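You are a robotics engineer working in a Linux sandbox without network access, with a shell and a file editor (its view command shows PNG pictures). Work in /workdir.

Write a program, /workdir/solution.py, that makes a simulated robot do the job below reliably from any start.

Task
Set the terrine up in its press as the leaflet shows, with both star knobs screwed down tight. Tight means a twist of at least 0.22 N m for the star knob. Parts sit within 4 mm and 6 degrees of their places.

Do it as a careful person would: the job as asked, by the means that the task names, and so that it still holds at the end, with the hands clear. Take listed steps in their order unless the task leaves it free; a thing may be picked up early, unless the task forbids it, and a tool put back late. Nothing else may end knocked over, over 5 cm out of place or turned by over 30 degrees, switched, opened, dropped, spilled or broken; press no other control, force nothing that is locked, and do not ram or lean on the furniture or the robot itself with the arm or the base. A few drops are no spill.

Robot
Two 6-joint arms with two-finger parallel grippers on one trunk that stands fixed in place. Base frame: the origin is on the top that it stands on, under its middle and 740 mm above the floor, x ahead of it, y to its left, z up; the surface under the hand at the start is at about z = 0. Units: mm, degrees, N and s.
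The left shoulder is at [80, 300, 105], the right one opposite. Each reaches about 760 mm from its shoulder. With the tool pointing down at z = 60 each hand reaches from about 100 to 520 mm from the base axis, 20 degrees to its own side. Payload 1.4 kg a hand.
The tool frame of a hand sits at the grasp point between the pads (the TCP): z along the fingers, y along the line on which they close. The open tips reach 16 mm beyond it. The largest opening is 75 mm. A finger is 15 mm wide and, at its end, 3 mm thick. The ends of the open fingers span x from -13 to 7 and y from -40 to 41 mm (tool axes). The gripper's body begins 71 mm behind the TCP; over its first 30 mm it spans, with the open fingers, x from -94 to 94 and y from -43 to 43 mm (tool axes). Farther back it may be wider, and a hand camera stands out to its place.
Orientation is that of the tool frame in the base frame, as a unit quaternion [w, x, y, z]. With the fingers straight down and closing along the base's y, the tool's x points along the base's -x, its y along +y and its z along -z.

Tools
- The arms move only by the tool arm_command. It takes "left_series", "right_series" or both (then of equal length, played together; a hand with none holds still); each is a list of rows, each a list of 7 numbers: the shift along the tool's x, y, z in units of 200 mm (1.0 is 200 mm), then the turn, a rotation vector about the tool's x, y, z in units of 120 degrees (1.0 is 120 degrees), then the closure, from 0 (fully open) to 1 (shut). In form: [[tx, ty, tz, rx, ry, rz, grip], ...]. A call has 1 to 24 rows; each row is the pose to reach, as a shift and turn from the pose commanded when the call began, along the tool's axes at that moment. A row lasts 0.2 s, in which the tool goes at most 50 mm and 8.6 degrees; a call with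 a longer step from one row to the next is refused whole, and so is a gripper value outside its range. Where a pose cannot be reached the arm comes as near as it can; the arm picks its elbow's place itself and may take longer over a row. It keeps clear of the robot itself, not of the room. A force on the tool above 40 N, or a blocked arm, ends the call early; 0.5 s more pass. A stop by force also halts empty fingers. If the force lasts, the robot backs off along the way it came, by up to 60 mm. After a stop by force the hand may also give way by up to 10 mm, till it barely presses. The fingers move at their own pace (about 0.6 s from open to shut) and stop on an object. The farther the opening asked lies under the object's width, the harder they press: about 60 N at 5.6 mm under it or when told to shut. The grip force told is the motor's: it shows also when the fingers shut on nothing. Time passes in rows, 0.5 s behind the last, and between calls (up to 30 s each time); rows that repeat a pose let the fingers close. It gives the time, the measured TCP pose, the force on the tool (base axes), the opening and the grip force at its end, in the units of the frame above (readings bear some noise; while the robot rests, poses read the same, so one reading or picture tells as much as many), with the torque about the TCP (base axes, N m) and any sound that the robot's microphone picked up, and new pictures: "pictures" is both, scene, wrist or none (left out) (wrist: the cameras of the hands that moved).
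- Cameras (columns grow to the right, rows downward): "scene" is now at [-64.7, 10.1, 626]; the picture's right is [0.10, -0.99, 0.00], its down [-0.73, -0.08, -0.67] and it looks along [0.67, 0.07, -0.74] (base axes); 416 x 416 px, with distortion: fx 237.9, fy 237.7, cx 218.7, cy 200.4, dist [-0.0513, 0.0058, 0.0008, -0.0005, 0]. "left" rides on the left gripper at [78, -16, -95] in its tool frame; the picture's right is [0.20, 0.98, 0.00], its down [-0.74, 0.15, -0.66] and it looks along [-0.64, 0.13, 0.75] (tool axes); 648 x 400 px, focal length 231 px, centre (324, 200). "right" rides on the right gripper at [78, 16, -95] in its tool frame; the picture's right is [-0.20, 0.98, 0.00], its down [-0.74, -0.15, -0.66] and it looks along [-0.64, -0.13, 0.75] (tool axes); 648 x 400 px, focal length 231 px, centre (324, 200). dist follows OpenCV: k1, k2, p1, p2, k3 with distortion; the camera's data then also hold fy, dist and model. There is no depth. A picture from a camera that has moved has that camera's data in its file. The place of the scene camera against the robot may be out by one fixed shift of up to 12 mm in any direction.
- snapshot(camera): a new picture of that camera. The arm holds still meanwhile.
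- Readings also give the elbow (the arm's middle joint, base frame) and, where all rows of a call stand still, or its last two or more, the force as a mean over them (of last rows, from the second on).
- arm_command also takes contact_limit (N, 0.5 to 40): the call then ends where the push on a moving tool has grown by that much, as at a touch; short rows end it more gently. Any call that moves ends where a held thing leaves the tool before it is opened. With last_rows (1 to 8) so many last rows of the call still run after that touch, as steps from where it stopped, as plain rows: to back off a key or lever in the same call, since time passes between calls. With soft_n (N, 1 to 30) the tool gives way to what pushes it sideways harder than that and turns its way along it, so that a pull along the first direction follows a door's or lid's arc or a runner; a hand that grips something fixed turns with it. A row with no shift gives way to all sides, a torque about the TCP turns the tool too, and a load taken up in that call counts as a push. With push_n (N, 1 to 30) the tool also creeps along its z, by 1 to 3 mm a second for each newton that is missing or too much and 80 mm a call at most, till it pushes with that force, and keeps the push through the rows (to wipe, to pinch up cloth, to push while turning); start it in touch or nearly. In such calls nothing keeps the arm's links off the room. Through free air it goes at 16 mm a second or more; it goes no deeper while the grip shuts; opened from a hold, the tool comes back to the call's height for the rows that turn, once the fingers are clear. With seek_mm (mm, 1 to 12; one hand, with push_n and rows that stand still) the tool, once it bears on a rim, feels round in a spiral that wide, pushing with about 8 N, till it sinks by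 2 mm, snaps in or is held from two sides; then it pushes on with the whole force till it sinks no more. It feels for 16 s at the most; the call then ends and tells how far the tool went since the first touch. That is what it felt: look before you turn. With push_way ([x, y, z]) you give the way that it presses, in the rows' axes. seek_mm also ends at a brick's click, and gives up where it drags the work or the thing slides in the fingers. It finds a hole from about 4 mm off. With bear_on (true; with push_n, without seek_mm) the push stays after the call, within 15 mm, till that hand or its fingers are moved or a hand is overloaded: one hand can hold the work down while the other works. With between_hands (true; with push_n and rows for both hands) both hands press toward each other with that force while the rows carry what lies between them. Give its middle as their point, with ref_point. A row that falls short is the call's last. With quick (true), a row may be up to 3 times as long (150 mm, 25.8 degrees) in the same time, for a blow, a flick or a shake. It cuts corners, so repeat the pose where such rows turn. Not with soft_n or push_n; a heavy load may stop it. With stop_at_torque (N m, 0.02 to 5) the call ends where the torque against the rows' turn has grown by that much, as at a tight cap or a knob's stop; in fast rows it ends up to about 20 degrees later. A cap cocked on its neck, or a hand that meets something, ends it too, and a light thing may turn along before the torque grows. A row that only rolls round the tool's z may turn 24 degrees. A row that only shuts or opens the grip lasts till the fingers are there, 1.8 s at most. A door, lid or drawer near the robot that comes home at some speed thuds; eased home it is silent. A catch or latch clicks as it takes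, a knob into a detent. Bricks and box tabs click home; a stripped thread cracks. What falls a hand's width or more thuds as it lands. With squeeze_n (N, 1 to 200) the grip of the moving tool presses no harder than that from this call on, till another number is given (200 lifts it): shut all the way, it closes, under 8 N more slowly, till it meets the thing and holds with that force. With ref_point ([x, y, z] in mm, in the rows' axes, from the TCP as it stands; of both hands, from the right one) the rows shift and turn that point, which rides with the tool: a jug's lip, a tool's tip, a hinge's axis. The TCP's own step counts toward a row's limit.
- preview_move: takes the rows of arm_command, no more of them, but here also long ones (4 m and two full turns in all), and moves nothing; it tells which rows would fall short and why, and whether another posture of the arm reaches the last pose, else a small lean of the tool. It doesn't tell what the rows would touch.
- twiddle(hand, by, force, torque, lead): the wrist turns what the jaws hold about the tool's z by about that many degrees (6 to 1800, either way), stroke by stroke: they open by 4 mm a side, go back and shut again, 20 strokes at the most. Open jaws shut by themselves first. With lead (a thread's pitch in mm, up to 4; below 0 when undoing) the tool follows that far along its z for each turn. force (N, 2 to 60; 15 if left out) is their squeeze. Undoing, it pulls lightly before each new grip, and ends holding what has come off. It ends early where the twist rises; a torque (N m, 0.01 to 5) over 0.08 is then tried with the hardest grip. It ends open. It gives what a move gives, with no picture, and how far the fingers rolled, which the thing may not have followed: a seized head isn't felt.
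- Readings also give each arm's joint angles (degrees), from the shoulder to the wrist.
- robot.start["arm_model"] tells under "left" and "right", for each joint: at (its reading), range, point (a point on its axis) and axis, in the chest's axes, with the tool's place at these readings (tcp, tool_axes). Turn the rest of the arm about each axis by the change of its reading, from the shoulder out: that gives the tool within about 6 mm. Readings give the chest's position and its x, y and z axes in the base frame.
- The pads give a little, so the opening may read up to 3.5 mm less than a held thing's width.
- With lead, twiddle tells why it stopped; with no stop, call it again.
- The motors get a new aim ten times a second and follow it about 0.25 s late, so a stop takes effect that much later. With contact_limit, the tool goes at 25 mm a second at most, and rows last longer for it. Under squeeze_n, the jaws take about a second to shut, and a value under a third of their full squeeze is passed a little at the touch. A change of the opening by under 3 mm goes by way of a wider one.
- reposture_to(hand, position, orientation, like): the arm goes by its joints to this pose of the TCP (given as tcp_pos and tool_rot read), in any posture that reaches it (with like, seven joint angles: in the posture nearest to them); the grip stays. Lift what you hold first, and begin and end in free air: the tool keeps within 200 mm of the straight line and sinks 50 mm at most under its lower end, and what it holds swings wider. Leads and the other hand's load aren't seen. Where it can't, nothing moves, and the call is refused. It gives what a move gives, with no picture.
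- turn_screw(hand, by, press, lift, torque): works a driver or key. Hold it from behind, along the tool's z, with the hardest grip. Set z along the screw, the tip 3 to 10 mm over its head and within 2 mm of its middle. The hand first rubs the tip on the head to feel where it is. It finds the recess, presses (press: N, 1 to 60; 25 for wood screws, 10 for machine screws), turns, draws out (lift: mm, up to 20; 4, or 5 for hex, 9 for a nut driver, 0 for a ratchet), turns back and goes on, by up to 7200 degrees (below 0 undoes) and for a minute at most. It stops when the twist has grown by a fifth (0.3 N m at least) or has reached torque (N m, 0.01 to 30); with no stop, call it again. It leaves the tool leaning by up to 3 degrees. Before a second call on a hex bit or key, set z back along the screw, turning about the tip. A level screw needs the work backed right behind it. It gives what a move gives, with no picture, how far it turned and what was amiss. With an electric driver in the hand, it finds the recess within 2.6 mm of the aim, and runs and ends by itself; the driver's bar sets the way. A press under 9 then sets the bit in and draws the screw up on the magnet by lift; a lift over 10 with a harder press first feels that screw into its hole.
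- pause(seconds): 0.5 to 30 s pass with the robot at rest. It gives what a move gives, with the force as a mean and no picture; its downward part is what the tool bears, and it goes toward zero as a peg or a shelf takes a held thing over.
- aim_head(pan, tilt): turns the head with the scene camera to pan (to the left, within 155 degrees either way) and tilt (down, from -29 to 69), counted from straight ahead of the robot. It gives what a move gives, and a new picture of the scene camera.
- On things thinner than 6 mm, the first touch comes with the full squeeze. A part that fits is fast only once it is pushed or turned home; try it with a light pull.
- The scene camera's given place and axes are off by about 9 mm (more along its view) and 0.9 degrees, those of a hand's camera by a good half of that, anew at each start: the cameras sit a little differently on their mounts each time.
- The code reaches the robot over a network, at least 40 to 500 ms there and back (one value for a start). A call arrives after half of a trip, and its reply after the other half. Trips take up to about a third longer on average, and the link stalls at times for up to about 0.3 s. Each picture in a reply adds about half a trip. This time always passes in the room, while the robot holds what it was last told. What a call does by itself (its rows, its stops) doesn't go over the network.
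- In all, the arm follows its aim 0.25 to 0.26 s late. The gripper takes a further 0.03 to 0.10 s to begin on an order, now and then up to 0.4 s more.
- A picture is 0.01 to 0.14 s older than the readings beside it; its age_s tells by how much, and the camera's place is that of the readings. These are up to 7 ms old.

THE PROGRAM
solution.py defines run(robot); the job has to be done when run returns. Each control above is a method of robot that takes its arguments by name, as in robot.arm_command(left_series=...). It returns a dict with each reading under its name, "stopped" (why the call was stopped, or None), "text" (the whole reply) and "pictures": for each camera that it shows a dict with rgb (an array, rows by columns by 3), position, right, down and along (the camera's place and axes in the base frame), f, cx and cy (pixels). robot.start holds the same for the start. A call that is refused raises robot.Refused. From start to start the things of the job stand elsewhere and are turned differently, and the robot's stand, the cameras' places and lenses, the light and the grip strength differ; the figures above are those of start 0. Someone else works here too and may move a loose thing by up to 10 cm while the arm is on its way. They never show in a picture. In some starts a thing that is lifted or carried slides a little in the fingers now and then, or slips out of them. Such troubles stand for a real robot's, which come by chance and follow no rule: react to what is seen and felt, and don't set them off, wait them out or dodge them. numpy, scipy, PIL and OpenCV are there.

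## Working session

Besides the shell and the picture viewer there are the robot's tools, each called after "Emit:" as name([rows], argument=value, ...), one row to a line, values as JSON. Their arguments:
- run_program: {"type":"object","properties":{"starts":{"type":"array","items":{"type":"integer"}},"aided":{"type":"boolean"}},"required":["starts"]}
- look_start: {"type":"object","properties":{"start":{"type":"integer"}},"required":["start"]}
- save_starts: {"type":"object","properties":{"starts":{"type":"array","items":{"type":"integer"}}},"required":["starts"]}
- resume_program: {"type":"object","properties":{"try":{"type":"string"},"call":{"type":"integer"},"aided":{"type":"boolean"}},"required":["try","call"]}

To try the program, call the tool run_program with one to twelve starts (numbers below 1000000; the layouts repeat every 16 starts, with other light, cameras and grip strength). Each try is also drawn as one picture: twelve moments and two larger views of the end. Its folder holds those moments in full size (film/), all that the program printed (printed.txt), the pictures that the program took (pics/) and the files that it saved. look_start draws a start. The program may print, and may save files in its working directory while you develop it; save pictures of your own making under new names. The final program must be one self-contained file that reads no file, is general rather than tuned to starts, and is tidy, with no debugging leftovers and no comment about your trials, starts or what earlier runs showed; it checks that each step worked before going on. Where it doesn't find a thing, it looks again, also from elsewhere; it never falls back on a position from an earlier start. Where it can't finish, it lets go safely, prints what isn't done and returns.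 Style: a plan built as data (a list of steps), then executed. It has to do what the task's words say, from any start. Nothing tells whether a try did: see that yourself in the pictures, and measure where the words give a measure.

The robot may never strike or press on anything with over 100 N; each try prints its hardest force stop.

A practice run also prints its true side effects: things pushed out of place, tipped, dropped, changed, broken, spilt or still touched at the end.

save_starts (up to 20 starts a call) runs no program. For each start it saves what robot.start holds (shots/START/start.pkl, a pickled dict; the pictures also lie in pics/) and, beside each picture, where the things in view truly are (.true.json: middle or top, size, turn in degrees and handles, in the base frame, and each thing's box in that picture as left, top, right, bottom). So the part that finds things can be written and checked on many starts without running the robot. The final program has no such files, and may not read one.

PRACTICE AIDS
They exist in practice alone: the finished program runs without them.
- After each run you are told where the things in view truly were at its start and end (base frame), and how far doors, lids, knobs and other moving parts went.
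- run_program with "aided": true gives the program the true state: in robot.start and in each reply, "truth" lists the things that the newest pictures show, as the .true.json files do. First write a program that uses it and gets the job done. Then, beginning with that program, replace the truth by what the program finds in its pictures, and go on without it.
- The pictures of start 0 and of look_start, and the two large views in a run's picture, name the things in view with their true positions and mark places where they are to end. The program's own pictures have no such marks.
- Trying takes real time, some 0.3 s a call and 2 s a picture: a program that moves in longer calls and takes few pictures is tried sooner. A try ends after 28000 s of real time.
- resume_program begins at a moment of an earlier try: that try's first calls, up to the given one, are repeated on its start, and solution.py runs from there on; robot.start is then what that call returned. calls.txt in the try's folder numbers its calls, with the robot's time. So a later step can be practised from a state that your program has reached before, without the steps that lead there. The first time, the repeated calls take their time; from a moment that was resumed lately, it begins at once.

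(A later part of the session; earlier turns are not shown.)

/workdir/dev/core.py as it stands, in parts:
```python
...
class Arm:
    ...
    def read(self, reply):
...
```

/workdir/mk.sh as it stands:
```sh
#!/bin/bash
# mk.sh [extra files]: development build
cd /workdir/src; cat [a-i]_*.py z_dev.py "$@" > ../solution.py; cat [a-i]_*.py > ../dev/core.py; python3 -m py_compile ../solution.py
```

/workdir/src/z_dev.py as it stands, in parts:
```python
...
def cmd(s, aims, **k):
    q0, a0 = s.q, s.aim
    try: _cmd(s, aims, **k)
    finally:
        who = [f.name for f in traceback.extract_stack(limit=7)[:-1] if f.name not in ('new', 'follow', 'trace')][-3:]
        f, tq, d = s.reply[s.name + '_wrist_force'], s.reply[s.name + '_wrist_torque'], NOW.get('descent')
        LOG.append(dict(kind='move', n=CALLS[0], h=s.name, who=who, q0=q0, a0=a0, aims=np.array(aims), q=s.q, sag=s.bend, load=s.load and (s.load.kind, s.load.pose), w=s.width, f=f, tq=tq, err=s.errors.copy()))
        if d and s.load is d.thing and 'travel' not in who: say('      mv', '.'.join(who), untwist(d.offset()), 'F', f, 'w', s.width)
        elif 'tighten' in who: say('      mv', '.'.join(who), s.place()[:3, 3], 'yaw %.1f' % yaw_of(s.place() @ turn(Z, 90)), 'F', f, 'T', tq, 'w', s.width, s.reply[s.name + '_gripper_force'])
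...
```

```bash
cd /workdir; sed -n 271,520p src/i_job.py
```

```text
        arm = choice.arm
        self.approach(thing, choice, 65)
        off = untwist(inv(arm.place()) @ thing.place() @ choice.reach)
        arm.grip(0)
        if not arm.holds():
            arm.grip(choice.grip.opening)
            self.lose(thing)
        meant = twist(off * (1, 0, 1, 0, 1, 0)) @ inv(choice.hold)
        self.belief.assume(thing, meant, (1.2, 0.4, 1.2, 0.8, 1.2, 0.6), arm)
        arm.load = thing
        self.withdraw(arm, 25)
        self.check_load(arm, slides=(SLIDE, SWING, OFF_MIDDLE))
        arm.check_slide()

    def check_load(self, arm, *marks, **options):
        """Measures the load in the fingers, and the marks beneath it."""
        if not arm.holds():
            arm.drop()
            raise Trouble("the part has slipped out of the fingers")
        return self.look(arm, *marks, arm.load, **options)[:-1]

    def release(self, arm, carrier):
        """Lets go of the load where it stands and draws back."""
        thing = arm.load
        arm.relax()
        self.belief.hand_over(thing, carrier, (0.8, 0.8, 1.5, 1, 1, 1))
        arm.load = None
        arm.grip(min(arm.width + 15, WIDEST))
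        self.withdraw(arm, 40)

    def set_down(self, arm, spot):
        """Puts the load on the table."""
        thing, descent = arm.load, Descent(self.planner, arm, lambda: upright(spot, arm.overhang()), 0)
        self.room.travel(arm, arm.posture(descent.tool(16)))
        self.check_load(arm)
        arm.glide(descent.tool(4), 4)
        arm.push = 1
        arm.glide(descent.tool(-1.5), 3)
        self.release(arm, None)
        self.belief.assume(thing, upright(thing.pose, 0), ON_TABLE * 2)
        self.look(arm, thing)

    def seat(self, step):
        """Where a step's part is to go: as near its place on the press as its play in the part beneath allows."""
        base = inv(self.press.place()) @ self.first(step.base).place()
        yaw = (yaw_of(base) + 90) % 180 - 90
        off = base[:2, 3] + (0, step.x * np.radians(yaw))
        x, y = np.sign(off) * np.maximum(abs(off) - step.play, 0)
        return self.press.place() @ shift(step.x + x, y, step.height) @ turn(Z, yaw)

    def fetch(self, step):
        """Takes a part for a step; if no one grasp will do, it is first moved to where one does."""
        goal = self.seat(step)
        for hop in range(3):
            loose = self.unused(step.kind)
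            if not loose:
                raise Trouble(f"no {step.kind} is to be seen")
            choice, thing = min(((self.planner.choose(thing, goal, step.entry), thing) for thing in loose),
                                key=lambda pair: pair[0].cost)
            cost, spot = self.planner.relay(thing, goal, step.entry) if choice.cost > 45 else (np.inf, None)
            if cost < choice.cost - 10 * hop:
                choice = self.planner.choose(thing, spot, 0)
            else:
                spot = None
            if choice.arm:
                self.take(thing, choice)
                if spot is None:
                    return choice.arm
                self.set_down(choice.arm, spot)
        raise Trouble(f"the {step.kind} cannot be brought to its place")

    def insert(self, arm, step, test):
        """Carries the load to its place and tries it there, each time a little aside, till it passes the test."""
        marks = dict.fromkeys([self.press, self.first(step.base)])
        descent = Descent(self.planner, arm, lambda: self.seat(step), step.entry)
        self.room.travel(arm, arm.posture(descent.tool(step.entry + 14)))
        seen = self.check_load(arm, *marks)
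        for attempt in range(5):
            arm.check_slide()
            arm.settle(descent.tool(step.entry + 7), 1.5, 2)
            seen += self.check_load(arm, *marks)
            if True not in seen and False in seen:
                self.lose(self.press)
            arm.settle(descent.tool(step.entry + 4), 0.7, 5)
            if test(descent):
                return
            arm.push = None
            arm.glide(shift(z=step.entry + 7 - descent.height()) @ arm.place(), 4)
            descent.step_aside(descent.tried)
        raise Trouble(f"the {step.kind} does not go in")

    def sits_well(self, thing, step):
        offset = shift(-step.x, 0, -step.height) @ thing.pose
        yaw = (yaw_of(offset) + 90) % 180 - 90 if thing.part.turns == 2 else 0
        return norm(offset[:2, 3]) < 3.5 and offset[2, 3] < max(4, step.entry / 3) and np.hypot(yaw, tilt_of(offset)) < 5

    def in_place(self, step):
        """The step's part if, after some trouble, it proves to sit in its place all the same."""
        for thing in self.unused(step.kind):
            if thing.carrier is self.press:
                self.inspect(thing)
                if self.sits_well(thing, step):
                    return thing
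        return None

    # ---- the actions of the plan, which return their part

    def place(self, step):
        """Sets a part in its place and checks in a picture that it sits there."""
        thing = self.in_place(step)
        if not thing:
            arm = self.fetch(step)
            thing = arm.load
            self.insert(arm, step, Descent.sinks)
            self.release(arm, self.press)
            seen = self.look(arm, *dict.fromkeys([self.press, self.first(step.base)]), thing)[-1]
            if not (seen and self.sits_well(thing, step)):
                raise Trouble(f"the {step.kind} is not seen to sit well")
        self.belief.constrain(thing, upright(thing.pose, step.height), (9, 9, 0.4, 0.3, 0.3, 9))
        self.press.riders.append(thing)
        return thing

    def fasten(self, step):
        """Starts a knob on its stud and screws it tight."""
        knob = self.in_place(step)
        if not knob:
            arm = self.fetch(step)
            knob = arm.load
            self.insert(arm, step, Descent.bites)
            self.release(arm, self.press)
            self.belief.assume(knob, shift(step.x, 0, step.height) @ turn(Z, yaw_of(knob.pose)),
                               (0.4, 0.4, 1, 0.5, 0.5, 4), self.press)
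            self.look(arm, self.press, knob)
        if not self.tighten(knob):
            self.belief.assume(knob, self.seat(step) @ turn(Z, yaw_of(knob.pose)), ON_TABLE + ASKEW)
            raise Trouble("the knob has not taken to its thread")
        return knob

    def tighten(self, knob):
        """Spins a knob down in a light grip and, when it stops, turns it on in a firm one.  Tells if it is tight."""
        choice = self.planner.turning(knob)
        if not choice.arm:
            raise Trouble("the knob is out of reach")
        arm, free = choice.arm, []
        self.approach(knob, choice._replace(grip=choice.grip._replace(opening=56)), 40)

        def swing(start, end, opening, **options):
            arm.opening = opening
            angles = np.linspace(start, end, 2 + int(abs(end - start) / 7))[1:]
            arm.trace(knob.place() @ turn(Z, -angles) @ choice.reach, 40, **options)
            return arm.reply[arm.name + "_wrist_torque"][Z]

        for stroke in range(STROKES + 6):
            arm.push = 1.5 if stroke < 4 else None
            torque = swing(0, STROKE, 0, squeeze_n=LIGHT_SQUEEZE)
            arm.push = None
            if not arm.holds():
                self.lose(knob)
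            knob.pose[2, 3] = max(knob.pose[2, 3] - PITCH * STROKE / 360, TIGHT_HEIGHT)
            idle = np.clip(np.median(free), 0.04, 0.15) if free else 0.1
            free.append(torque)
            if torque > idle + 0.17 or stroke >= STROKES:
                swing(STROKE, STROKE / 2, 56)
                arm.grip(0)
                for angle in np.arange(STROKE / 2, STROKE, 1.2):
                    if swing(angle, angle + 1.2, 0) > idle + TIGHT_TORQUE:
                        arm.relax()
                        arm.grip(56)
                        self.withdraw(arm, 40)
                        return True
            swing(STROKE, 0, 56)
        return False

    # ---- going through the plan

    def free_hands(self):
        """After trouble, gets the hands and their loads clear of the work."""
        for arm in self.arms:
            arm.push, arm.adrift = None, True
            if not arm.load and arm.opening < WIDEST:
                arm.grip(min(max(arm.width + 15 * (arm.opening == 0), arm.opening), WIDEST))
            if not arm.parked and self.room.gaps(arm, arm.q, arm.width, arm.load) < 22:
                self.withdraw(arm, 30)
            if arm.load:
                self.check_load(arm)

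    def put_loads_down(self):
        for arm in self.arms:
            if arm.load:
                self.set_down(arm, self.planner.resting_place(arm))

    def carry_out(self, step):
        """Does a step, trying again after trouble, and tells whether it is done."""
        for attempt in range(TRIES):
            self.planner.whim = 2.0 * attempt
            try:
                if attempt:
                    self.free_hands()
                if attempt % 3 == 2:
                    self.calibrated.clear()
                if self.finder.missing:
                    self.survey(step)
                self.put_loads_down()
                if not self.calibrated:
                    self.call_any()
                self.done[step] = getattr(self, step.action)(step)
                return True
            except Trouble as trouble:
                print(f"To {step.action} the {step.kind}: {trouble}.")
        return False

    def stand_down(self):
        """Leaves the hands empty and clear.  A load for which there is no room is lowered till it touches."""
        for attempt in range(6):
            with suppress(Trouble):
                for arm in self.arms:
                    if arm.load and attempt > 2:
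                        with suppress(Trouble):
                            arm.trace(shift(z=-np.arange(3, arm.place()[2, 3] + 3, 3)) @ arm.place(), 5, contact_limit=12)
                        arm.drop()
                if attempt or len(self.done) < len(PLAN):
                    self.free_hands()
                    self.put_loads_down()
                for arm in self.arms:
                    self.park(arm)
                return
        print("The hands could not be parked.")

    def run(self):
        for arm in self.arms:
            with suppress(Trouble):
                arm.follow([np.r_[arm.q[0], READY[1:]], PARKED], 44)
        for step in PLAN:
            if not self.carry_out(step):
                break
        self.stand_down()
        left = [f"{step.action} the {step.kind}" for step in PLAN if step not in self.done]
        print("Not done: " + ", ".join(left) + "." if left else "The terrine is in its press and both knobs are tight.")


def run(robot):
    Job(robot).run()
```

```bash
cd /workdir; for s in 72 73 74 75 76 77 78 79 80 83 86 87; do echo "== $s"; grep -E "PRINT|REPLY|RELAY" runs/021_start$s/say.txt | cut -c1-220; done; ls runs/021_start72; cat dev/ed.py
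```

```text
== 72
[25]    REPLY: stopped in row 9 (left hand): the held thing left the tool; the commanded pose is now the measured one ['stopped in row 9 (left hand): the held thing left the tool; the commanded pose is now the measured o
[25] PRINT To place the tray: the left arm stopped: stopped in row 9 (left hand): the held thing left the tool; the commanded pose is now the measured one.
[246] PRINT To place the bar: the bar has slid in the fingers.
[323] PRINT To place the bar: the bar does not go in.
[400] PRINT To place the bar: the bar does not go in.
[417] PRINT To place the bar: the bar is not where it was thought to be.
[562] RELAY 48.99 (array([ 450., -150.]), 0) 0.6s
[604] PRINT real 2372 cpu 138
== 73
[21] PRINT To place the tray: the tray is not where it was thought to be.
[156]    REPLY: None ["right hand out of reach, approached as far as the arm can: row 1 (row 1: the arm would meet the robot's body; short by 5.0 mm and 0.0 degrees)"]
[156] PRINT To place the block: the right arm stopped: out of reach.
[415] PRINT The terrine is in its press and both knobs are tight.
[415] PRINT real 2285 cpu 78
== 74
[58] RELAY 20.09 (array([300.,   0.]), 30) 1.1s
[91] PRINT real 374 cpu 29
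== 75
[168]    REPLY: stopped in row 12 (right hand): the held thing left the tool; the commanded pose is now the measured one ['stopped in row 12 (right hand): the held thing left the tool; the commanded pose is now the measu
[168] PRINT To place the bar: the right arm stopped: stopped in row 12 (right hand): the held thing left the tool; the commanded pose is now the measured one.
[188]    REPLY: stopped in row 9 (right hand): the held thing left the tool; the commanded pose is now the measured one ['stopped in row 9 (right hand): the held thing left the tool; the commanded pose is now the measure
[188] PRINT To place the bar: the right arm stopped: stopped in row 9 (right hand): the held thing left the tool; the commanded pose is now the measured one.
[342]    REPLY: stopped in row 11 (right hand): the held thing left the tool; the commanded pose is now the measured one ['heard: thud', 'stopped in row 11 (right hand): the held thing left the tool; the commanded pose i
[342] PRINT To fasten the knob: the right arm stopped: stopped in row 11 (right hand): the held thing left the tool; the commanded pose is now the measured one.
[453] PRINT The terrine is in its press and both knobs are tight.
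[453] PRINT real 2211 cpu 87
== 76
[22] PRINT To place the tray: the tray is not where it was thought to be.
[396] PRINT The terrine is in its press and both knobs are tight.
[396] PRINT real 2137 cpu 76
== 77
[40] RELAY 32.34 (array([240.,  60.]), 45) 1.1s
[82] PRINT real 365 cpu 38
== 78
[65] PRINT To place the plate: the plate is not where it was thought to be.
[94] PRINT To place the plate: the plate is not seen to sit well.
[434] PRINT To fasten the knob: the knob is not where it was thought to be.
[478] PRINT The terrine is in its press and both knobs are tight.
[478] PRINT real 2443 cpu 102
== 79
[39] RELAY 26.37 (array([300.,  60.]), 150) 1.1s
[80] PRINT real 364 cpu 39
== 80
[261]    REPLY: None ["right hand out of reach, approached as far as the arm can: row 1 (row 1: the arm can't take that pose from this posture; short by 0.0 mm and 3.0 degrees)"]
[261] PRINT To fasten the knob: the right arm stopped: out of reach.
[430] PRINT The terrine is in its press and both knobs are tight.
[430] PRINT real 2511 cpu 69
== 83
[76] RELAY 31.94 (array([240.,  60.]), 30) 0.8s
[118] PRINT real 486 cpu 44
== 86
[88] PRINT To place the plate: the plate is not where it was thought to be.
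[399]    REPLY: stopped in row 13 (left hand): the held thing left the tool; the commanded pose is now the measured one ['stopped in row 13 (left hand): the held thing left the tool; the commanded pose is now the measure
[399] PRINT To fasten the knob: the left arm stopped: stopped in row 13 (left hand): the held thing left the tool; the commanded pose is now the measured one.
[429] PRINT The terrine is in its press and both knobs are tight.
[429] PRINT real 2162 cpu 77
== 87
[426] PRINT The terrine is in its press and both knobs are tight.
[426] PRINT real 2075 cpu 72
calls.txt
film
film.png
log.pkl
pics
printed.txt
say.txt
solution.py
def sub(p,*pairs):
    s=open('/workdir/src/'+p).read()
    for a,b in pairs:
        if isinstance(a,tuple): i=s.index(a[0]);j=s.index(a[1],i) if a[1] else len(s);s=s[:i]+b+s[j:]
        else:
            assert s.count(a)==1,(p,a,s.count(a));s=s.replace(a,b)
    open('/workdir/src/'+p,'w').write(s)
```

```bash
cd /workdir; python3 - <<'E'
s=open('src/z_dev.py').read()
s=s.replace("if d and s.load is d.thing and 'travel' not in who:","if d and s is d.arm and s.load is d.thing and 'travel' not in who:")
open('src/z_dev.py','w').write(s)
E
awk -F'[][]' '$2>=225 && $2<=330' runs/021_start72/say.txt | cut -c1-200 | head -150
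```

```text
[225]    obs left press OK s0.67 l589 [ 1.   1.6  0.4 -0.2 -0.5  0.5] wide s0.68 alone s0.88 [ 0.5  0.3  0.3  0.  -0.1 -0. ] at [402.5  98.4  66.8] err [-0.5 -3.6 -0.2] yaw -0.9 tilt 0
[225]    obs left bar* none s0.33 l439 [ 1.  -0.4 -0.1 -0.3 -0.4  0. ] wide s0.52 [-1.4 -0.1  0.3  0.1  5.2 -0.1] wide s0.55 [-14.8   0.5  -0.1   1.1   6.2   0.1] at [395.1  97.  144.5] err [-9.9 -6. 
[226]       mv insert.settle.glide [-6.5 -3.6 28.4 -0.4  1.6 -0.2] F [0.7, -0.8, -0.3] w 27.2
[227]       mv insert.settle.glide [-6.5 -3.1 27.1 -0.5  1.1 -0.1] F [-1.0, -1.4, -0.4] w 27.2
[228]       mv insert.settle.glide [-6.  -2.6 27.2 -0.4  1.2 -0.2] F [-9.1, 2.1, -4.3] w 27.2
[229]       mv insert.settle.glide [-5.8 -2.1 27.8 -0.3  1.3 -0.2] F [-7.6, 1.6, -2.5] w 27.2
[230]       mv insert.settle.glide [-5.5 -1.9 27.7 -0.3  1.3 -0.1] F [-10.4, 2.1, -2.6] w 27.2
[231]       mv insert.sinks.glide [-6.5 -2.8 22.  -0.5  1.  -0.1] F [0.7, -2.7, 4.4] w 27.2
[233]       mv insert.sinks.wiggle [-6.3 -3.  22.8 -0.5  1.1 -0. ] F [-0.4, -2.5, -0.2] w 27.2
[234]       mv place.insert.glide [-6.6 -3.4 29.5 -0.6  1.4 -0. ] F [-4.2, 1.4, -3.8] w 27.2
[234]    ASIDE [ 0.5 -0.3  0.   0.   0.   0.4]
[235]       mv insert.settle.glide [-6.2 -2.9 29.5 -0.5  1.4 -0. ] F [-5.1, 2.7, -5.1] w 27.2
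[236]       mv insert.settle.glide [-5.7 -2.1 30.1 -0.2  1.5 -0.2] F [-5.7, 1.0, -2.6] w 27.2
[237]    obs left press OK s0.67 l579 [ 0.8  1.3  0.3 -0.  -0.4  0.3] wide s0.68 alone s0.88 [ 0.4  0.2  0.2  0.  -0.1 -0. ] at [402.4  98.6  66.8] err [-1.6 -3.4 -0.2] yaw -0.8 tilt 0
[237]    obs left bar* OK s0.46 l450 [-2.4 -0.4  2.3  0.1  4.2 -0.1] wide s0.51 wide s0.53 at [393.7  97.9 147.8] err [-11.3  -6.1  11.8] yaw -0.5 tilt 8
[238]       mv insert.settle.glide [-9.1 -4.2 27.1 -0.9  2.1 -0.6] F [2.0, -2.4, 1.3] w 27.2
[239]       mv insert.settle.glide [-8.5 -2.9 26.8 -0.4  1.8 -0.4] F [-1.5, -1.0, 2.8] w 27.2
[240]       mv insert.settle.glide [-8.  -2.6 26.9 -0.3  1.7 -0.3] F [-4.2, -0.6, 1.5] w 27.2
[241]       mv insert.settle.glide [-7.7 -2.5 26.9 -0.2  1.6 -0.2] F [-8.1, 0.4, 0.9] w 27.2
[242]       mv insert.settle.glide [-7.4 -2.1 27.  -0.2  1.6 -0.2] F [-9.2, -0.6, 2.7] w 27.2
[243]       mv insert.sinks.glide [-8.5 -3.  25.6 -0.4  1.2 -0.4] F [-0.4, -2.0, 8.1] w 27.2
[245]       mv insert.sinks.wiggle [-8.6 -4.3 21.3 -0.8  1.3  0.3] F [0.4, -2.6, 1.2] w 27.2
[246]       mv place.insert.glide [-8.9 -4.6 27.5 -0.8  1.5  0.1] F [-2.8, 2.5, -4.8] w 27.2
[246]    ASIDE [ 0.5 -0.3  0.   0.   0.   0.4]
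[246] PRINT To place the bar: the bar has slid in the fingers.
[247]       mv free_hands.withdraw.glide [-9.2 -4.2 54.8 -0.8  1.6 -0.1] F [-3.2, 1.4, -3.8] w 27.2
[248]    obs left bar* OK s0.41 l468 [ 0.4 -0.4  0.4  0.   2.  -0.1] wide s0.55 [-2.7 -0.  -1.8  0.4  3.4  0. ] wide s0.56 [-3.4  1.  -3.   0.4  2.9 -0.3] at [390.3  98.4 168.9] err [-13.7  -4.6   9.9
[251]    obs left bar* OK s0.60 l474 [ 2.3 -0.4 -0.3 -1.2 -0.9 -0. ] wide s0.54 wide s0.63 at [331.3  -0.3  24.1] err [-13.7  -3.3  12.1] yaw -0.8 tilt 4
[252]       mv put_loads_down.set_down.glide [-1.   0.8  9.2  0.3  0.7 -0.1] F [0.7, -0.3, 3.4] w 27.2
[253]       mv put_loads_down.set_down.glide [-0.8  0.5  8.3  0.   0.6 -0. ] F [-0.7, 1.1, 9.8] w 27.2
[254]       mv set_down.release.relax [-1.3  0.8  9.5  0.1  0.8  0. ] F [2.1, -0.5, 0.0] w 27.2
[257]    obs left bar OK s0.78 l446 [ 3.3  5.   2.2 -0.1 -0.6  0.1] wide s0.79 at [333.2   0.4   6. ] err [-11.8  -1.6   0. ] yaw -1.3 tilt 0
[257] CHOOSE bar 20.25 ('left', (0, 0, 1, 0), array([  0., -12.,   0.])) 0.1s
[261]    obs left bar OK s0.85 l495 [ 4.8  2.1  1.7 -0.  -0.6  0.4] wide s0.87 at [335.    0.4   6. ] err [-10.   -1.6   0. ] yaw -1.1 tilt 0
[263]    obs left bar OK s0.79 l542 [ 1.1  0.2  0.2 -0.  -0.2 -0. ] wide s0.80 at [335.1   0.5   6. ] err [-9.9 -1.5  0. ] yaw -1.1 tilt 0
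[267]       mv take.withdraw.glide [-4.  -3.6 24.3  0.2 -0.   0.1] F [0.5, -0.6, -4.5] w 27.6
[268]    obs left bar* OK s0.77 l449 [ 0.2 -0.1  0.4 -0.1 -0.3 -0. ] wide s0.76 wide s0.77 wide s0.76 at [335.1   1.1  30.9] err [-8.9 -1.9  0.9] yaw -1.0 tilt 0
[270]    obs left press OK s0.70 l811 [ 0.  -1.2 -0.8 -0.2 -0.1  0.1] wide s0.70 alone s0.88 [ 0.3  0.1  0.1 -0.  -0.1 -0. ] at [402.2  95.8  66.8] err [-1.8 -6.2 -0.2] yaw -1.1 tilt 0
[270]    obs left bar* OK s0.60 l456 [ 0.1  0.  -0.3 -0.1 -0.2 -0.1] wide s0.52 wide s0.49 at [402.4  95.3 152.3] err [-7.6 -4.7  1.3] yaw -1.4 tilt 1
[271]       mv insert.settle.glide [-0.1 -0.2 29.9 -0.1  0.   0.2] F [4.0, -3.0, 0.7] w 27.6
[272]    obs left press OK s0.69 l821 [ 0.7  0.6 -0.6 -0.1 -0.4  0.2] wide s0.70 alone s0.94 [ 0.4  0.2  0.2  0.  -0.1 -0. ] at [402.1  95.9  66.8] err [-1.9 -6.1 -0.2] yaw -1.0 tilt 0
[272]    obs left bar* OK s0.77 l458 [ 0.   0.  -0.1  0.  -0.  -0. ] wide s0.74 wide s0.49 at [400.9  95.5 146.2] err [-8.1 -4.5  2.2] yaw -1.0 tilt 1
[273]       mv insert.settle.glide [-0.8  0.2 27.4  0.2  0.2 -0.1] F [3.4, -2.8, -0.8] w 27.6
[274]       mv insert.settle.glide [ 1.4 -0.2 28.3 -0.  -0.3  0.1] F [2.1, -1.3, -1.9] w 27.6
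[275]       mv insert.settle.glide [-1.7  0.1 28.3 -0.2  0.4  0. ] F [-1.5, 0.8, -4.1] w 27.6
[276]       mv insert.settle.glide [-1.  -0.3 28.3  0.2  0.1 -0.1] F [0.5, -1.0, -1.4] w 27.6
[277]       mv insert.settle.glide [ 0.5 -0.2 28.   0.  -0.2  0. ] F [1.7, -1.2, -0.6] w 27.6
[278]       mv insert.sinks.glide [ 0.9  0.5 24.8 -0.4 -1.2 -0.1] F [5.0, -2.9, 3.5] w 27.6
[280]       mv insert.sinks.wiggle [ 2.   3.5 26.2  0.4 -1.2  0.4] F [3.4, -1.6, 1.9] w 27.6
[281]       mv place.insert.glide [ 2.1  3.3 30.7  0.4 -1.2  0.4] F [-2.3, 1.7, -3.2] w 27.6
[281]    ASIDE [ 0.5 -1.3  0.   0.   0.  -0.4]
[282]       mv insert.settle.glide [-0.9 -0.9 30.3 -0.1  0.3 -0.7] F [1.3, 0.1, -0.5] w 27.6
[283]    obs left press OK s0.70 l836 [ 0.1 -2.5 -0.8 -0.1 -0.3 -0.2] wide s0.70 alone s0.89 [ 0.3  0.2  0.1  0.  -0.1 -0.1] at [402.   95.7  66.8] err [-2.  -6.3 -0.2] yaw -1.1 tilt 0
[283]    obs left bar* OK s0.73 l450 [-0.2  0.1  0.1 -0.   1.  -0.2] wide s0.74 wide s0.38 at [401.2  96.9 146.9] err [-7.8 -4.1  1.9] yaw -0.7 tilt 2
[284]       mv insert.settle.glide [ 1.3 -0.8 27.1  0.3 -0.1 -0.3] F [4.3, -1.9, -0.6] w 27.6
[285]       mv insert.settle.glide [-1.8 -1.4 27.9 -0.1  0.3 -0.6] F [2.0, -0.5, -1.4] w 27.6
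[286]       mv insert.settle.glide [ 2.1 -1.  29.8  0.  -0.4 -0.3] F [-3.6, 2.7, -4.5] w 27.6
[287]       mv insert.settle.glide [ 0.8 -2.4 26.5 -0.2  0.1 -0.5] F [2.0, -1.8, 0.2] w 27.6
[288]       mv insert.settle.glide [-0.2 -0.  28.8  0.1  0.1 -0.3] F [-0.4, 0.8, -4.3] w 27.6
[289]       mv insert.sinks.glide [ 0.6 -2.1 25.  -0.1 -0.9 -0.6] F [5.0, -3.6, 4.8] w 27.6
[291]       mv insert.sinks.wiggle [ 2.7 -0.2 25.7  0.  -1.5  0.1] F [0.9, 0.5, -0.6] w 27.6
[292]       mv place.insert.glide [ 2.6  0.7 30.3 -0.  -1.2  0.1] F [-4.1, 2.7, -5.3] w 27.6
[292]    ASIDE [-0.5 -0.6  0.   0.   0.  -0.1]
[293]       mv insert.settle.glide [-0.2 -1.5 29.3 -0.1  0.2 -0.2] F [-4.9, 3.1, -5.3] w 27.6
[294]    obs left press OK s0.70 l815 [ 0.4 -1.5 -0.5 -0.  -0.2 -0. ] wide s0.69 alone s0.94 [ 0.3  0.1  0.1  0.  -0.1  0. ] at [402.   95.6  66.8] err [-2.  -6.4 -0.2] yaw -1.1 tilt 0
[294]    obs left bar* OK s0.74 l459 [-0.3 -0.   0.  -0.   1.1 -0.2] wide s0.75 wide s0.37 at [401.1  95.5 145.6] err [-7.9 -4.5  1.6] yaw -1.4 tilt 2
[295]       mv insert.settle.glide [ 0.2 -0.8 27.4  0.   0.2  0. ] F [5.2, -2.3, -0.4] w 27.6
[296]       mv insert.settle.glide [-0.2 -0.5 27.   0.  -0.  -0.3] F [2.0, -1.0, -2.3] w 27.6
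[297]       mv insert.sinks.glide [-0.1 -0.8 25.1 -0.1 -1.  -0.1] F [4.2, -2.5, 4.0] w 27.6
[299]       mv insert.sinks.wiggle [ 3.3  1.4 26.6  0.3 -1.4  0.4] F [2.9, -2.5, 1.9] w 27.6
[300]       mv place.insert.glide [ 2.8  1.9 30.2  0.3 -1.1  0.5] F [-2.0, 1.2, -3.7] w 27.6
[300]    ASIDE [-0.5  0.5  0.   0.   0.   0.5]
[301]       mv insert.settle.glide [-1.2 -1.3 30.  -0.2  0.2  0.3] F [-4.7, 3.9, -4.6] w 27.6
[302]       mv insert.settle.glide [-0.9  2.  30.8  0.2  0.1  0.8] F [-4.5, 1.5, -5.1] w 27.6
[303]    obs left press OK s0.69 l835 [ 0.4  1.3 -0.9  0.1 -0.4  0.2] wide s0.69 alone s0.90 [ 0.4  0.2  0.2  0.  -0.1 -0. ] at [401.9  95.7  66.8] err [-2.1 -6.3 -0.2] yaw -1.1 tilt 0
[303]    obs left bar* OK s0.74 l457 [-0.4 -0.  -0.   0.   1.4 -0.1] wide s0.74 wide s0.36 at [400.1  97.1 147.2] err [-8.9 -3.9  2.2] yaw -1.5 tilt 2
[304]       mv insert.settle.glide [-0.  -0.4 27.2 -0.1  0.1  0.6] F [4.7, -3.6, -0.2] w 27.6
[305]       mv insert.settle.glide [-0.5  2.6 28.1  0.3 -0.3  0.7] F [4.2, -2.2, -0.6] w 27.6
[306]       mv insert.settle.glide [-1.8 -0.5 27.8 -0.   0.   0.2] F [0.6, -0.2, -1.2] w 27.6
[307]       mv insert.settle.glide [-0.5  1.2 27.3 -0.   0.3  0.7] F [-4.2, 1.7, -4.9] w 27.6
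[308]       mv insert.settle.glide [-0.3  0.  28.4  0.2 -0.   0.5] F [1.8, -0.8, -1.6] w 27.6
[309]       mv insert.sinks.glide [ 0.5  0.9 25.2 -0.  -1.1  0.5] F [4.4, -3.7, 3.5] w 27.6
[311]       mv insert.sinks.wiggle [ 2.1  3.1 25.9  0.3 -1.6  1.2] F [2.9, -1.7, 1.1] w 27.6
[312]       mv place.insert.glide [ 0.7  3.6 29.5  0.4 -1.1  1.2] F [-3.2, 2.6, -5.1] w 27.6
[312]    ASIDE [-1.5  1.3  0.   0.   0.  -0.2]
[313]       mv insert.settle.glide [-2.3  0.8 30.3 -0.1  0.  -0.5] F [-2.6, 1.5, -3.1] w 27.6
[314]    obs left press OK s0.66 l870 [-0.6 -2.1 -0.9 -0.1 -0.7 -0.1] wide s0.66 alone s0.89 [ 0.5  0.3  0.3  0.  -0.1 -0. ] at [401.5  95.8  66.8] err [-2.5 -6.2 -0.2] yaw -1.1 tilt 0
[314]    obs left bar* OK s0.73 l451 [-0.3 -0.1  0.1 -0.   1.2 -0. ] wide s0.74 wide s0.74 at [400.2  98.6 146.7] err [-8.8 -4.4  1.7] yaw -1.3 tilt 2
[315]       mv insert.settle.glide [-0.4  2.1 27.4  0.2  0.1 -0.2] F [4.4, -2.7, -0.3] w 27.6
[316]       mv insert.settle.glide [-2.4  0.1 27.1 -0.2  0.2 -0.2] F [5.0, -1.6, 0.0] w 27.6
[317]       mv insert.settle.glide [-0.8  2.4 28.8 -0.2 -0.2  0.1] F [2.5, -2.8, -2.7] w 27.6
[318]       mv insert.settle.glide [-1.2  2.  28.5  0.3 -0.3 -0.4] F [3.0, -1.2, -0.7] w 27.6
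[319]       mv insert.settle.glide [-2.8  1.4 27.8 -0.1  0.4  0. ] F [-3.8, 2.1, -3.8] w 27.6
[320]       mv insert.sinks.glide [-1.2 -0.1 25.2 -0.4 -1.3 -0.3] F [4.4, -3.1, 4.4] w 27.6
[322]       mv insert.sinks.wiggle [ 0.3  2.6 25.2  0.2 -1.   0.1] F [4.1, -3.2, 2.8] w 27.6
[323]       mv place.insert.glide [-0.9  2.7 29.8  0.  -0.8  0.2] F [-4.5, 1.1, -4.5] w 27.6
[323]    ASIDE [-0.8  2.1  0.   0.   0.   0. ]
[323] PRINT To place the bar: the bar does not go in.
[324]       mv free_hands.withdraw.glide [-2.   3.  58.2  0.2 -0.5  0.1] F [-3.8, 2.1, -5.3] w 27.6
[325]    obs left bar* OK s0.62 l449 [-0.1 -0.  -0.  -0.   0.5  0. ] wide s0.62 wide s0.35 at [400.4  99.1 173.9] err [-7.6 -3.9  0.9] yaw -0.9 tilt 1
[328]    obs left bar* OK s0.83 l447 [-0.1 -0.   0.3 -0.1  0.1  0.1] wide s0.83 wide s0.83 at [359.4 210.7  22.8] err [-6.6 -4.3  0.8] yaw -1.0 tilt 1
[329]       mv put_loads_down.set_down.glide [ 1.1 -0.6  3.2 -0.1 -0.   0.2] F [2.3, -0.2, -1.0] w 27.6
[330]       mv put_loads_down.set_down.glide [ 1.1  0.5  0.5 -0.  -0.  -0.1] F [0.5, -0.1, 6.1] w 27.6
```

```bash
cd /workdir; awk -F'[][]' '$2>=185 && $2<=226' runs/021_start72/say.txt | cut -c1-260 | head -70; echo; awk -F'[][]' '$2>=331 && $2<=345' runs/021_start72/say.txt | cut -c1-260; cat dev/ov.py; cat dev/full.py
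```

```text
[190]    obs left bar OK s0.85 l488 [ 0.8 -2.2 -0.2 -0.2 -0.2 -0.2] at [201.5 -55.8   6. ] err [-1.5 -2.8 -0. ] yaw -0.6 tilt 0
[192]    obs left bar OK s0.87 l542 [ 0.4  0.2 -0.5 -0.  -0.2  0. ] at [201.5 -55.7   6. ] err [-1.5 -2.7 -0. ] yaw -0.6 tilt 0
[199]    obs left bar* OK s0.85 l463 [-0.1 -0.1 -0.  -0.1 -0.4 -0.1] at [202.1 -54.4  29.7] err [-0.9 -2.4  0.7] yaw -0.8 tilt 0
[201]    obs left press OK s0.71 l807 [ 0.6  0.8 -0.7 -0.2 -0.3  0.7] wide s0.72 alone s0.91 [ 0.5  0.1  0.2 -0.  -0.1 -0. ] at [403.   97.8  66.8] err [-0.  -4.2 -0.2] yaw -1.0 tilt 0
[201]    obs left bar* OK s0.57 l449 [ 1.  -0.3 -1.2 -0.  -2.  -0.3] wide s0.73 [-0.2 -2.  -0.5 -2.   2.3  0.5] wide s0.73 [ 1.5 -2.  -0.8 -2.   2.5  0.6] at [401.3  95.2 151.1] err [-1.7 -5.8  5.1] yaw -0.0 tilt 1
[202]       mv insert.settle.glide [-0.5 -1.3 31.9 -0.3  0.2  0.5] F [5.0, -2.3, 1.3] w 27.2
[203]    obs left press OK s0.70 l810 [ 0.4 -1.1 -0.6 -0.1 -0.4  0.1] wide s0.70 alone s0.90 [ 0.3  0.1  0.1  0.  -0.1 -0.1] at [402.8  97.9  66.8] err [-0.2 -4.1 -0.2] yaw -1.0 tilt 0
[203]    obs left bar* OK s0.61 l459 [-0.3  0.   0.2  0.2  0.2  0.1] wide s0.72 [-1.9 -1.9  3.9 -1.4  1.6  0.4] wide s0.72 [ 0.5 -1.7  3.5 -1.3  1.7  0.5] at [399.5  96.4 152. ] err [-4.5 -6.6 10. ] yaw -0.1 tilt 2
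[204]       mv insert.settle.glide [-2.  -3.6 30.2 -1.   0.2  0.2] F [3.8, -3.3, 1.1] w 27.2
[205]       mv insert.settle.glide [-1.4 -1.4 26.7 -0.9  0.2  0.5] F [-1.1, -0.3, -1.3] w 27.2
[206]       mv insert.settle.glide [-1.5 -2.5 26.9 -0.4  0.1  0.2] F [-3.6, 0.5, -4.5] w 27.2
[207]       mv insert.settle.glide [-0.4 -0.5 27.9 -0.   0.2  0.2] F [-8.3, 4.0, -6.7] w 27.2
[208]       mv insert.sinks.glide [-0.7  0.7 27.1  0.  -1.1 -0.3] F [4.2, -3.4, 2.3] w 27.2
[210]       mv insert.sinks.wiggle [-0.1 -0.2 22.7 -0.1 -0.5  0.2] F [3.0, -2.2, 1.0] w 27.2
[211]       mv place.insert.glide [-0.6 -0.4 28.  -0.2 -0.5  0.2] F [-3.5, 3.3, -4.3] w 27.2
[211]    ASIDE [ 0.5 -0.3  0.   0.   0.   0.4]
[212]       mv insert.settle.glide [-0.  -0.4 29.4  0.1  0.3  0.5] F [-5.2, 1.8, -4.5] w 27.2
[213]    obs left press OK s0.69 l813 [ 0.8  1.6 -0.4 -0.1 -0.4  0.6] wide s0.69 alone s0.91 [ 0.4  0.2  0.2  0.  -0.1 -0.1] at [402.7  98.1  66.8] err [-0.3 -3.9 -0.2] yaw -0.9 tilt 0
[213]    obs left bar* OK s0.30 l463 [-2.2 -1.3  0.7 -0.8  1.1  0.2] wide s0.56 [-7.1 -1.2  2.3 -0.9  8.3  0. ] wide s0.55 [-9.4 -1.3  2.8 -1.1  8.1 -0. ] at [395.3  97.3 147.8] err [-9.7 -6.7 11.8] yaw 0.2 tilt 8
[214]       mv insert.settle.glide [-7.3 -3.  28.2 -0.9  1.5 -0. ] F [4.0, -2.3, 1.6] w 27.2
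[215]       mv insert.settle.glide [-6.6 -2.  27.6 -0.6  1.5  0.1] F [-1.7, -0.4, 0.7] w 27.2
[216]       mv insert.settle.glide [-6.3 -1.8 27.6 -0.2  1.3  0.1] F [-5.7, 1.5, -0.6] w 27.2
[217]       mv insert.settle.glide [-6.  -1.5 27.6 -0.1  1.3  0.2] F [-7.3, 1.8, -0.2] w 27.2
[218]       mv insert.settle.glide [-5.9 -1.2 27.6 -0.   1.3  0.2] F [-9.3, 1.4, -1.5] w 27.2
[219]       mv insert.sinks.glide [-6.6 -1.8 22.4 -0.2  0.9 -0.1] F [-0.4, -1.6, 3.2] w 27.2
[221]       mv insert.sinks.wiggle [-6.6 -1.8 23.3 -0.6  0.7 -0.2] F [0.2, -1.3, 0.8] w 27.2
[222]       mv place.insert.glide [-6.9 -2.  27.5 -0.6  0.8 -0.1] F [-2.8, 1.4, -3.7] w 27.2
[222]    ASIDE [ 0.5 -0.3  0.   0.   0.   0.4]
[223]       mv insert.settle.glide [-5.9 -1.9 29.2 -0.4  1.5  0. ] F [-4.7, 1.8, -3.9] w 27.2
[224]       mv insert.settle.glide [-5.5 -2.  29.6 -0.4  1.5  0.1] F [-3.6, 1.4, -2.3] w 27.2
[225]    obs left press OK s0.67 l589 [ 1.   1.6  0.4 -0.2 -0.5  0.5] wide s0.68 alone s0.88 [ 0.5  0.3  0.3  0.  -0.1 -0. ] at [402.5  98.4  66.8] err [-0.5 -3.6 -0.2] yaw -0.9 tilt 0
[225]    obs left bar* none s0.33 l439 [ 1.  -0.4 -0.1 -0.3 -0.4  0. ] wide s0.52 [-1.4 -0.1  0.3  0.1  5.2 -0.1] wide s0.55 [-14.8   0.5  -0.1   1.1   6.2   0.1] at [395.1  97.  144.5] err [-9.9 -6.   9.5] yaw -0.1 tilt 8
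[226]       mv insert.settle.glide [-6.5 -3.6 28.4 -0.4  1.6 -0.2] F [0.7, -0.8, -0.3] w 27.2

[331]       mv set_down.release.relax [ 0.9 -0.1  1.  -0.1 -0.1 -0. ] F [-0.2, 0.5, -0.2] w 27.6
[334]    obs left bar OK s0.84 l513 [ 2.8 -0.4  1.1 -0.  -0.3  0.1] wide s0.84 at [359.9 210.    6. ] err [-6.1 -5.   0. ] yaw -0.9 tilt 0
[338]    obs left fingers* OK s0.85 l937 [ 5.  -3.5 -7.2 -0.3 -0.1  0.2] at [342.7 152.4 210.4]
[339]    obs left press OK s0.69 l1819 [ 2.  13.1  1.1  2.8 -0.6  0.5] alone s0.82 [ 0.4 -0.2  0.1 -0.8  0.1 -0.1] at [401.3  96.1  66.8] err [-2.7 -5.9 -0.2] yaw -0.9 tilt 0
[341]    obs left press OK s0.69 l1819 [ 2.1 13.1  1.   2.8 -0.6  0.5] alone s0.82 [ 0.4 -0.2  0.1 -0.8  0.1 -0.1] at [401.3  96.1  66.8] err [-2.7 -5.9 -0.2] yaw -0.9 tilt 0
[341]    obs left press OK s0.55 l1398 [-0.1  1.8  0.5  0.3 -0.  -0.1] alone s0.60 [ 0.4  0.   0.3  0.1  0.  -0. ] at [401.1  96.4  66.8] err [-2.9 -5.6 -0.2] yaw -1.0 tilt 0
[341]    obs left press OK s0.55 l1398 [ 1.3 15.5 -1.2  2.1 -0.   1. ] alone s0.60 [ 0.5 -0.   0.1  0.1  0.1  0. ] at [401.4  96.   66.8] err [-2.6 -6.  -0.2] yaw -0.9 tilt 0
[341]    obs left press OK s0.68 l1821 [ 0.2 -1.5 -0.7  0.4 -0.3  0.3] alone s0.81 [ 0.2 -0.3  0.1 -0.5  0.   0. ] at [401.1  96.4  66.8] err [-2.9 -5.6 -0.2] yaw -1.0 tilt 0
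[343]    obs left press OK s0.68 l1819 [ 2.1 13.1  1.   2.7 -0.6  0.5] alone s0.82 [ 0.4 -0.2  0.1 -0.7  0.1 -0.1] at [401.3  96.1  66.8] err [-2.7 -5.9 -0.2] yaw -0.9 tilt 0
[343]    obs left press OK s0.55 l1398 [-0.   1.8  0.6  0.3 -0.  -0.1] alone s0.60 [ 0.4  0.   0.3  0.1  0.  -0. ] at [401.1  96.4  66.8] err [-2.9 -5.6 -0.2] yaw -1.0 tilt 0
[343]    obs left press OK s0.67 l1381 [-0.4  0.2 -1.8  0.1  0.3  0.2] alone s0.62 [ 0.1 -0.   0.1  0.1  0.1  0. ] at [401.1  96.4  66.8] err [-2.9 -5.6 -0.2] yaw -0.8 tilt 0
[343]    obs left press OK s0.55 l1398 [ 1.3 15.5 -1.2  2.1 -0.   1. ] alone s0.60 [ 0.6  0.1 -0.   0.1  0.1  0. ] at [401.4  96.   66.8] err [-2.6 -6.  -0.2] yaw -0.9 tilt 0
[343]    obs left press OK s0.67 l1382 [-0.9 -2.  -2.6 -0.4  0.2  0.3] alone s0.63 [ 0.   0.   0.1 -0.   0.1  0. ] at [401.1  96.3  66.8] err [-2.9 -5.7 -0.2] yaw -0.8 tilt 0
[343]    obs left press OK s0.68 l1818 [-0.5 -0.6  0.7  0.7 -0.4  0.1] alone s0.81 [ 0.1 -0.3  0.1 -0.3 -0.1  0. ] at [401.1  96.4  66.8] err [-2.9 -5.6 -0.2] yaw -0.8 tilt 0
[343]    obs left press OK s0.67 l1380 [ 6.1 10.5  6.3  1.6 -0.9  0.7] alone s0.63 [ 0.1  0.   0.1  0.   0.2 -0. ] at [401.4  96.   66.8] err [-2.6 -6.  -0.2] yaw -0.8 tilt 0
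[343]    obs left press OK s0.68 l1819 [-0.4  1.   0.6  0.9 -0.5 -0. ] alone s0.81 [ 0.3 -0.2  0.1 -0.4 -0.1 -0. ] at [401.2  96.1  66.8] err [-2.8 -5.9 -0.2] yaw -0.6 tilt 0
[343]    obs left press OK s0.55 l1397 [-0.9  1.7 -0.2  0.1  0.2 -0.2] alone s0.60 [ 0.4  0.1  0.3 -0.   0.1 -0. ] at [401.1  96.5  66.8] err [-2.9 -5.5 -0.2] yaw -0.8 tilt 0
[345]    obs left press OK s0.69 l1819 [ 2.  13.1  1.1  2.8 -0.6  0.5] alone s0.81 [ 0.4 -0.2  0.1 -0.8  0.1 -0.1] at [401.3  96.1  66.8] err [-2.7 -5.9 -0.2] yaw -0.9 tilt 0
[345]    obs left press OK s0.55 l1398 [-0.1  1.8  0.5  0.3 -0.  -0.1] alone s0.60 [ 0.4  0.1  0.2  0.1  0.  -0. ] at [401.1  96.4  66.8] err [-2.9 -5.6 -0.2] yaw -0.9 tilt 0
[345]    obs left press OK s0.67 l1381 [-0.3  0.1 -1.8  0.   0.3  0.2] alone s0.62 [ 0.1 -0.   0.1  0.   0.1  0. ] at [401.1  96.3  66.8] err [-2.9 -5.7 -0.2] yaw -0.8 tilt 0
[345]    obs left press OK s0.46 l2308 [-1.3 -1.4  1.1 -0.5 -0.2 -0. ] alone s0.67 [ 0.1 -0.   0.2  0.   0.   0.1] at [401.2  96.2  66.8] err [-2.8 -5.8 -0.2] yaw -0.7 tilt 0
[345]    obs left press OK s0.55 l1399 [ 1.3 15.5 -1.2  2.1 -0.   1. ] alone s0.61 [ 0.5 -0.   0.1  0.1  0.1  0. ] at [401.4  96.   66.8] err [-2.6 -6.  -0.2] yaw -0.9 tilt 0
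[345]    obs left press OK s0.67 l1380 [-0.8 -2.1 -2.5 -0.4  0.2  0.3] alone s0.62 [ 0.   0.   0.1 -0.   0.1  0. ] at [401.1  96.4  66.8] err [-2.9 -5.6 -0.2] yaw -0.8 tilt 0
[345]    obs left press OK s0.45 l2311 [-1.5 -1.8  1.3 -0.6 -0.3 -0.1] alone s0.67 [0.2 0.  0.1 0.2 0.1 0.1] at [401.2  96.2  66.8] err [-2.8 -5.8 -0.2] yaw -0.6 tilt 0
[345]    obs left press OK s0.68 l1821 [ 0.4 -0.3  0.2  0.8 -0.4  0.2] alone s0.81 [ 0.2 -0.3  0.1 -0.1 -0.1  0. ] at [401.1  96.3  66.8] err [-2.9 -5.7 -0.2] yaw -0.7 tilt 0
[345]    obs left press OK s0.67 l1380 [ 6.1 10.5  6.3  1.6 -0.9  0.7] alone s0.62 [ 0.   0.   0.1  0.   0.2 -0. ] at [401.4  96.   66.8] err [-2.6 -6.  -0.2] yaw -0.8 tilt 0
[345]    obs left press OK s0.45 l2294 [-1.8  0.4  0.5  0.2 -0.5 -0.1] alone s0.67 [ 0.1 -0.1  0.2  0.1  0.2  0.1] at [401.2  96.1  66.8] err [-2.8 -5.9 -0.2] yaw -0.6 tilt 0
[345]    obs left press OK s0.68 l1820 [ 0.2  0.1 -0.3  0.8 -0.3  0.1] alone s0.81 [ 0.3 -0.3  0.1 -0.2 -0.1 -0. ] at [401.2  96.1  66.8] err [-2.8 -5.9 -0.2] yaw -0.7 tilt 0
[345]    obs left press OK s0.55 l1398 [-0.5  1.7 -0.3  0.1  0.1 -0.2] alone s0.60 [ 0.6  0.2  0.3 -0.   0.  -0.1] at [401.1  96.3  66.8] err [-2.9 -5.7 -0.2] yaw -0.8 tilt 0
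[345]    obs left press OK s0.47 l2292 [-3.9  8.6 -4.5  3.3  0.2  0. ] alone s0.67 [ 0.4 -0.5 -0.2 -0.8  0.1  0. ] at [401.1  96.1  66.8] err [-2.9 -5.9 -0.2] yaw -0.9 tilt 0
[345]    obs left press OK s0.68 l1820 [-1.8  0.4 -3.3  0.8  0.5 -0.4] alone s0.81 [ 0.5 -0.3 -0.1 -0.5  0.  -0.1] at [401.4  96.   66.8] err [-2.6 -6.  -0.2] yaw -0.8 tilt 0
[345]    obs left press OK s0.55 l1398 [-0.3  1.7  0.4  0.2  0.1 -0.2] alone s0.60 [ 0.6  0.2  0.3 -0.   0.  -0.1] at [401.2  96.2  66.8] err [-2.8 -5.8 -0.2] yaw -0.9 tilt 0
[345]    obs left press OK s0.67 l1382 [-0.2 -0.6 -1.3 -0.   0.2  0.2] alone s0.62 [ 0.1 -0.   0.2  0.1  0.1  0. ] at [401.2  96.2  66.8] err [-2.8 -5.8 -0.2] yaw -0.7 tilt 0
[345] CHOOSE bar 22.57 ('left', (0, 0, 1, 0), array([  0., -12.,   0.])) 0.0s
import os;os.environ['OPENBLAS_NUM_THREADS']='1'
import pickle,sys,glob
from core import *
np.set_printoptions(precision=2, suppress=True, linewidth=200)
def load(run): return pickle.load(open(glob.glob(f'/workdir/runs/{run}*/log.pkl')[0],'rb'))
def pic(e):
    p=Picture(e['data'],e['wood']);p.covered=np.unpackbits(e['covered'])[:p.covered.size].reshape(p.covered.shape);return p
def sight(e,p=None,shape=None):
    return Sighting(p or pic(e),shape or SHAPES[e['thing']],e['seen'],e['spread'],[(SHAPES[k],q) for k,q in e['others']])
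def draw(e,refit=True,size=640,over=True,gamma=0.75,pad=12):
    S=sight(e);f=S.fit() if refit else (e['fit'] and Fit(*e['fit']))
    off=f.offset if f else np.zeros(6)
    pts,px,out,ln,c=S.visible(off)
    if len(px)<3: px=np.array([[0,0],[647,399.]]);over=False
    lo=np.maximum(px.min(0)-pad,0).astype(int);hi=np.minimum(px.max(0)+pad,S.picture.size).astype(int)
    k=min(size/(hi-lo)[0],size*0.75/(hi-lo)[1])
    im=(255*(e['data']['rgb'][lo[1]:hi[1],lo[0]:hi[0]]/255.)**gamma).astype(np.uint8)
    im=cv2.resize(im,None,fx=k,fy=k,interpolation=cv2.INTER_CUBIC)
    if over:
        m,cl=S.picture.edges_near(px,out,c,2)
        for p,w in zip(px,cl):
            q=((p+0.5-lo)*k-0.5).round().astype(int);cv2.circle(im,tuple(map(int,q)),1,(0,255,0) if w>0.4 else (255,0,255),-1)
    o=np.zeros((int(size*0.75)+1,size+1,3),np.uint8);o[:im.shape[0],:im.shape[1]]=im
    cv2.putText(o,'%d %s%s %s'%(e['n'],e['thing'],'*'*e['held'],f and '%.2f'%f.support),(3,14),0,0.5,(255,255,0),1)
    return o
def mont(ims,cols=2,name='a'):
    while len(ims)%cols: ims.append(np.zeros_like(ims[0]))
    cv2.imwrite(f'/workdir/v/{name}.png',np.vstack([np.hstack(ims[i:i+cols]) for i in range(0,len(ims),cols)])[...,::-1])
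if __name__=='__main__':
    L=load(sys.argv[1]);kind=sys.argv[2];ns=list(map(int,sys.argv[3:]))
    E=[e for e in L if e['kind']=='obs' and e['thing']==kind and (not ns or e['n'] in ns)]
    n=len(E);size=640 if n<=4 else 430 if n<=9 else 320
    mont([draw(e,size=size,over=not os.environ.get('RAW'),refit=not os.environ.get('OLD')) for e in E[:16]],2 if n<=4 else 3 if n<=9 else 4,os.environ.get('O','a'))
from ov import *
def full(e):
    im=(255*(e['data']['rgb']/255.)**0.75).astype(np.uint8).copy();return im
if __name__=='__main__':
    ims=[]
    for a in sys.argv[1:]:
        run,n=a.split(':');L=load(run);E=[e for e in L if e['kind']=='obs' and e['n']==int(n)]
        im=full(E[0])
        if not os.environ.get('RAW'):
          for e in E:
            if not e['fit']: continue
            S=sight(e);pts,px,out,ln,c=S.visible(e['fit'][0])
            if len(px)<3: continue
            m,cl=S.picture.edges_near(px,out,c,2)
            for p,w in zip(px,cl): im[int(p[1]+.5),int(p[0]+.5)]=(0,255,0) if w>0.4 else (255,0,255)
        cv2.putText(im,a,(3,14),0,0.5,(255,255,0),1);ims.append(im)
    mont(ims,2,os.environ.get('O','a'))
```

```bash
cd /workdir; ./mk.sh; ./py dev/full.py 021_start72:199 021_start72:201 021_start72:203 021_start72:213 021_start72:261 021_start72:272
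```

```text
(no output)
```

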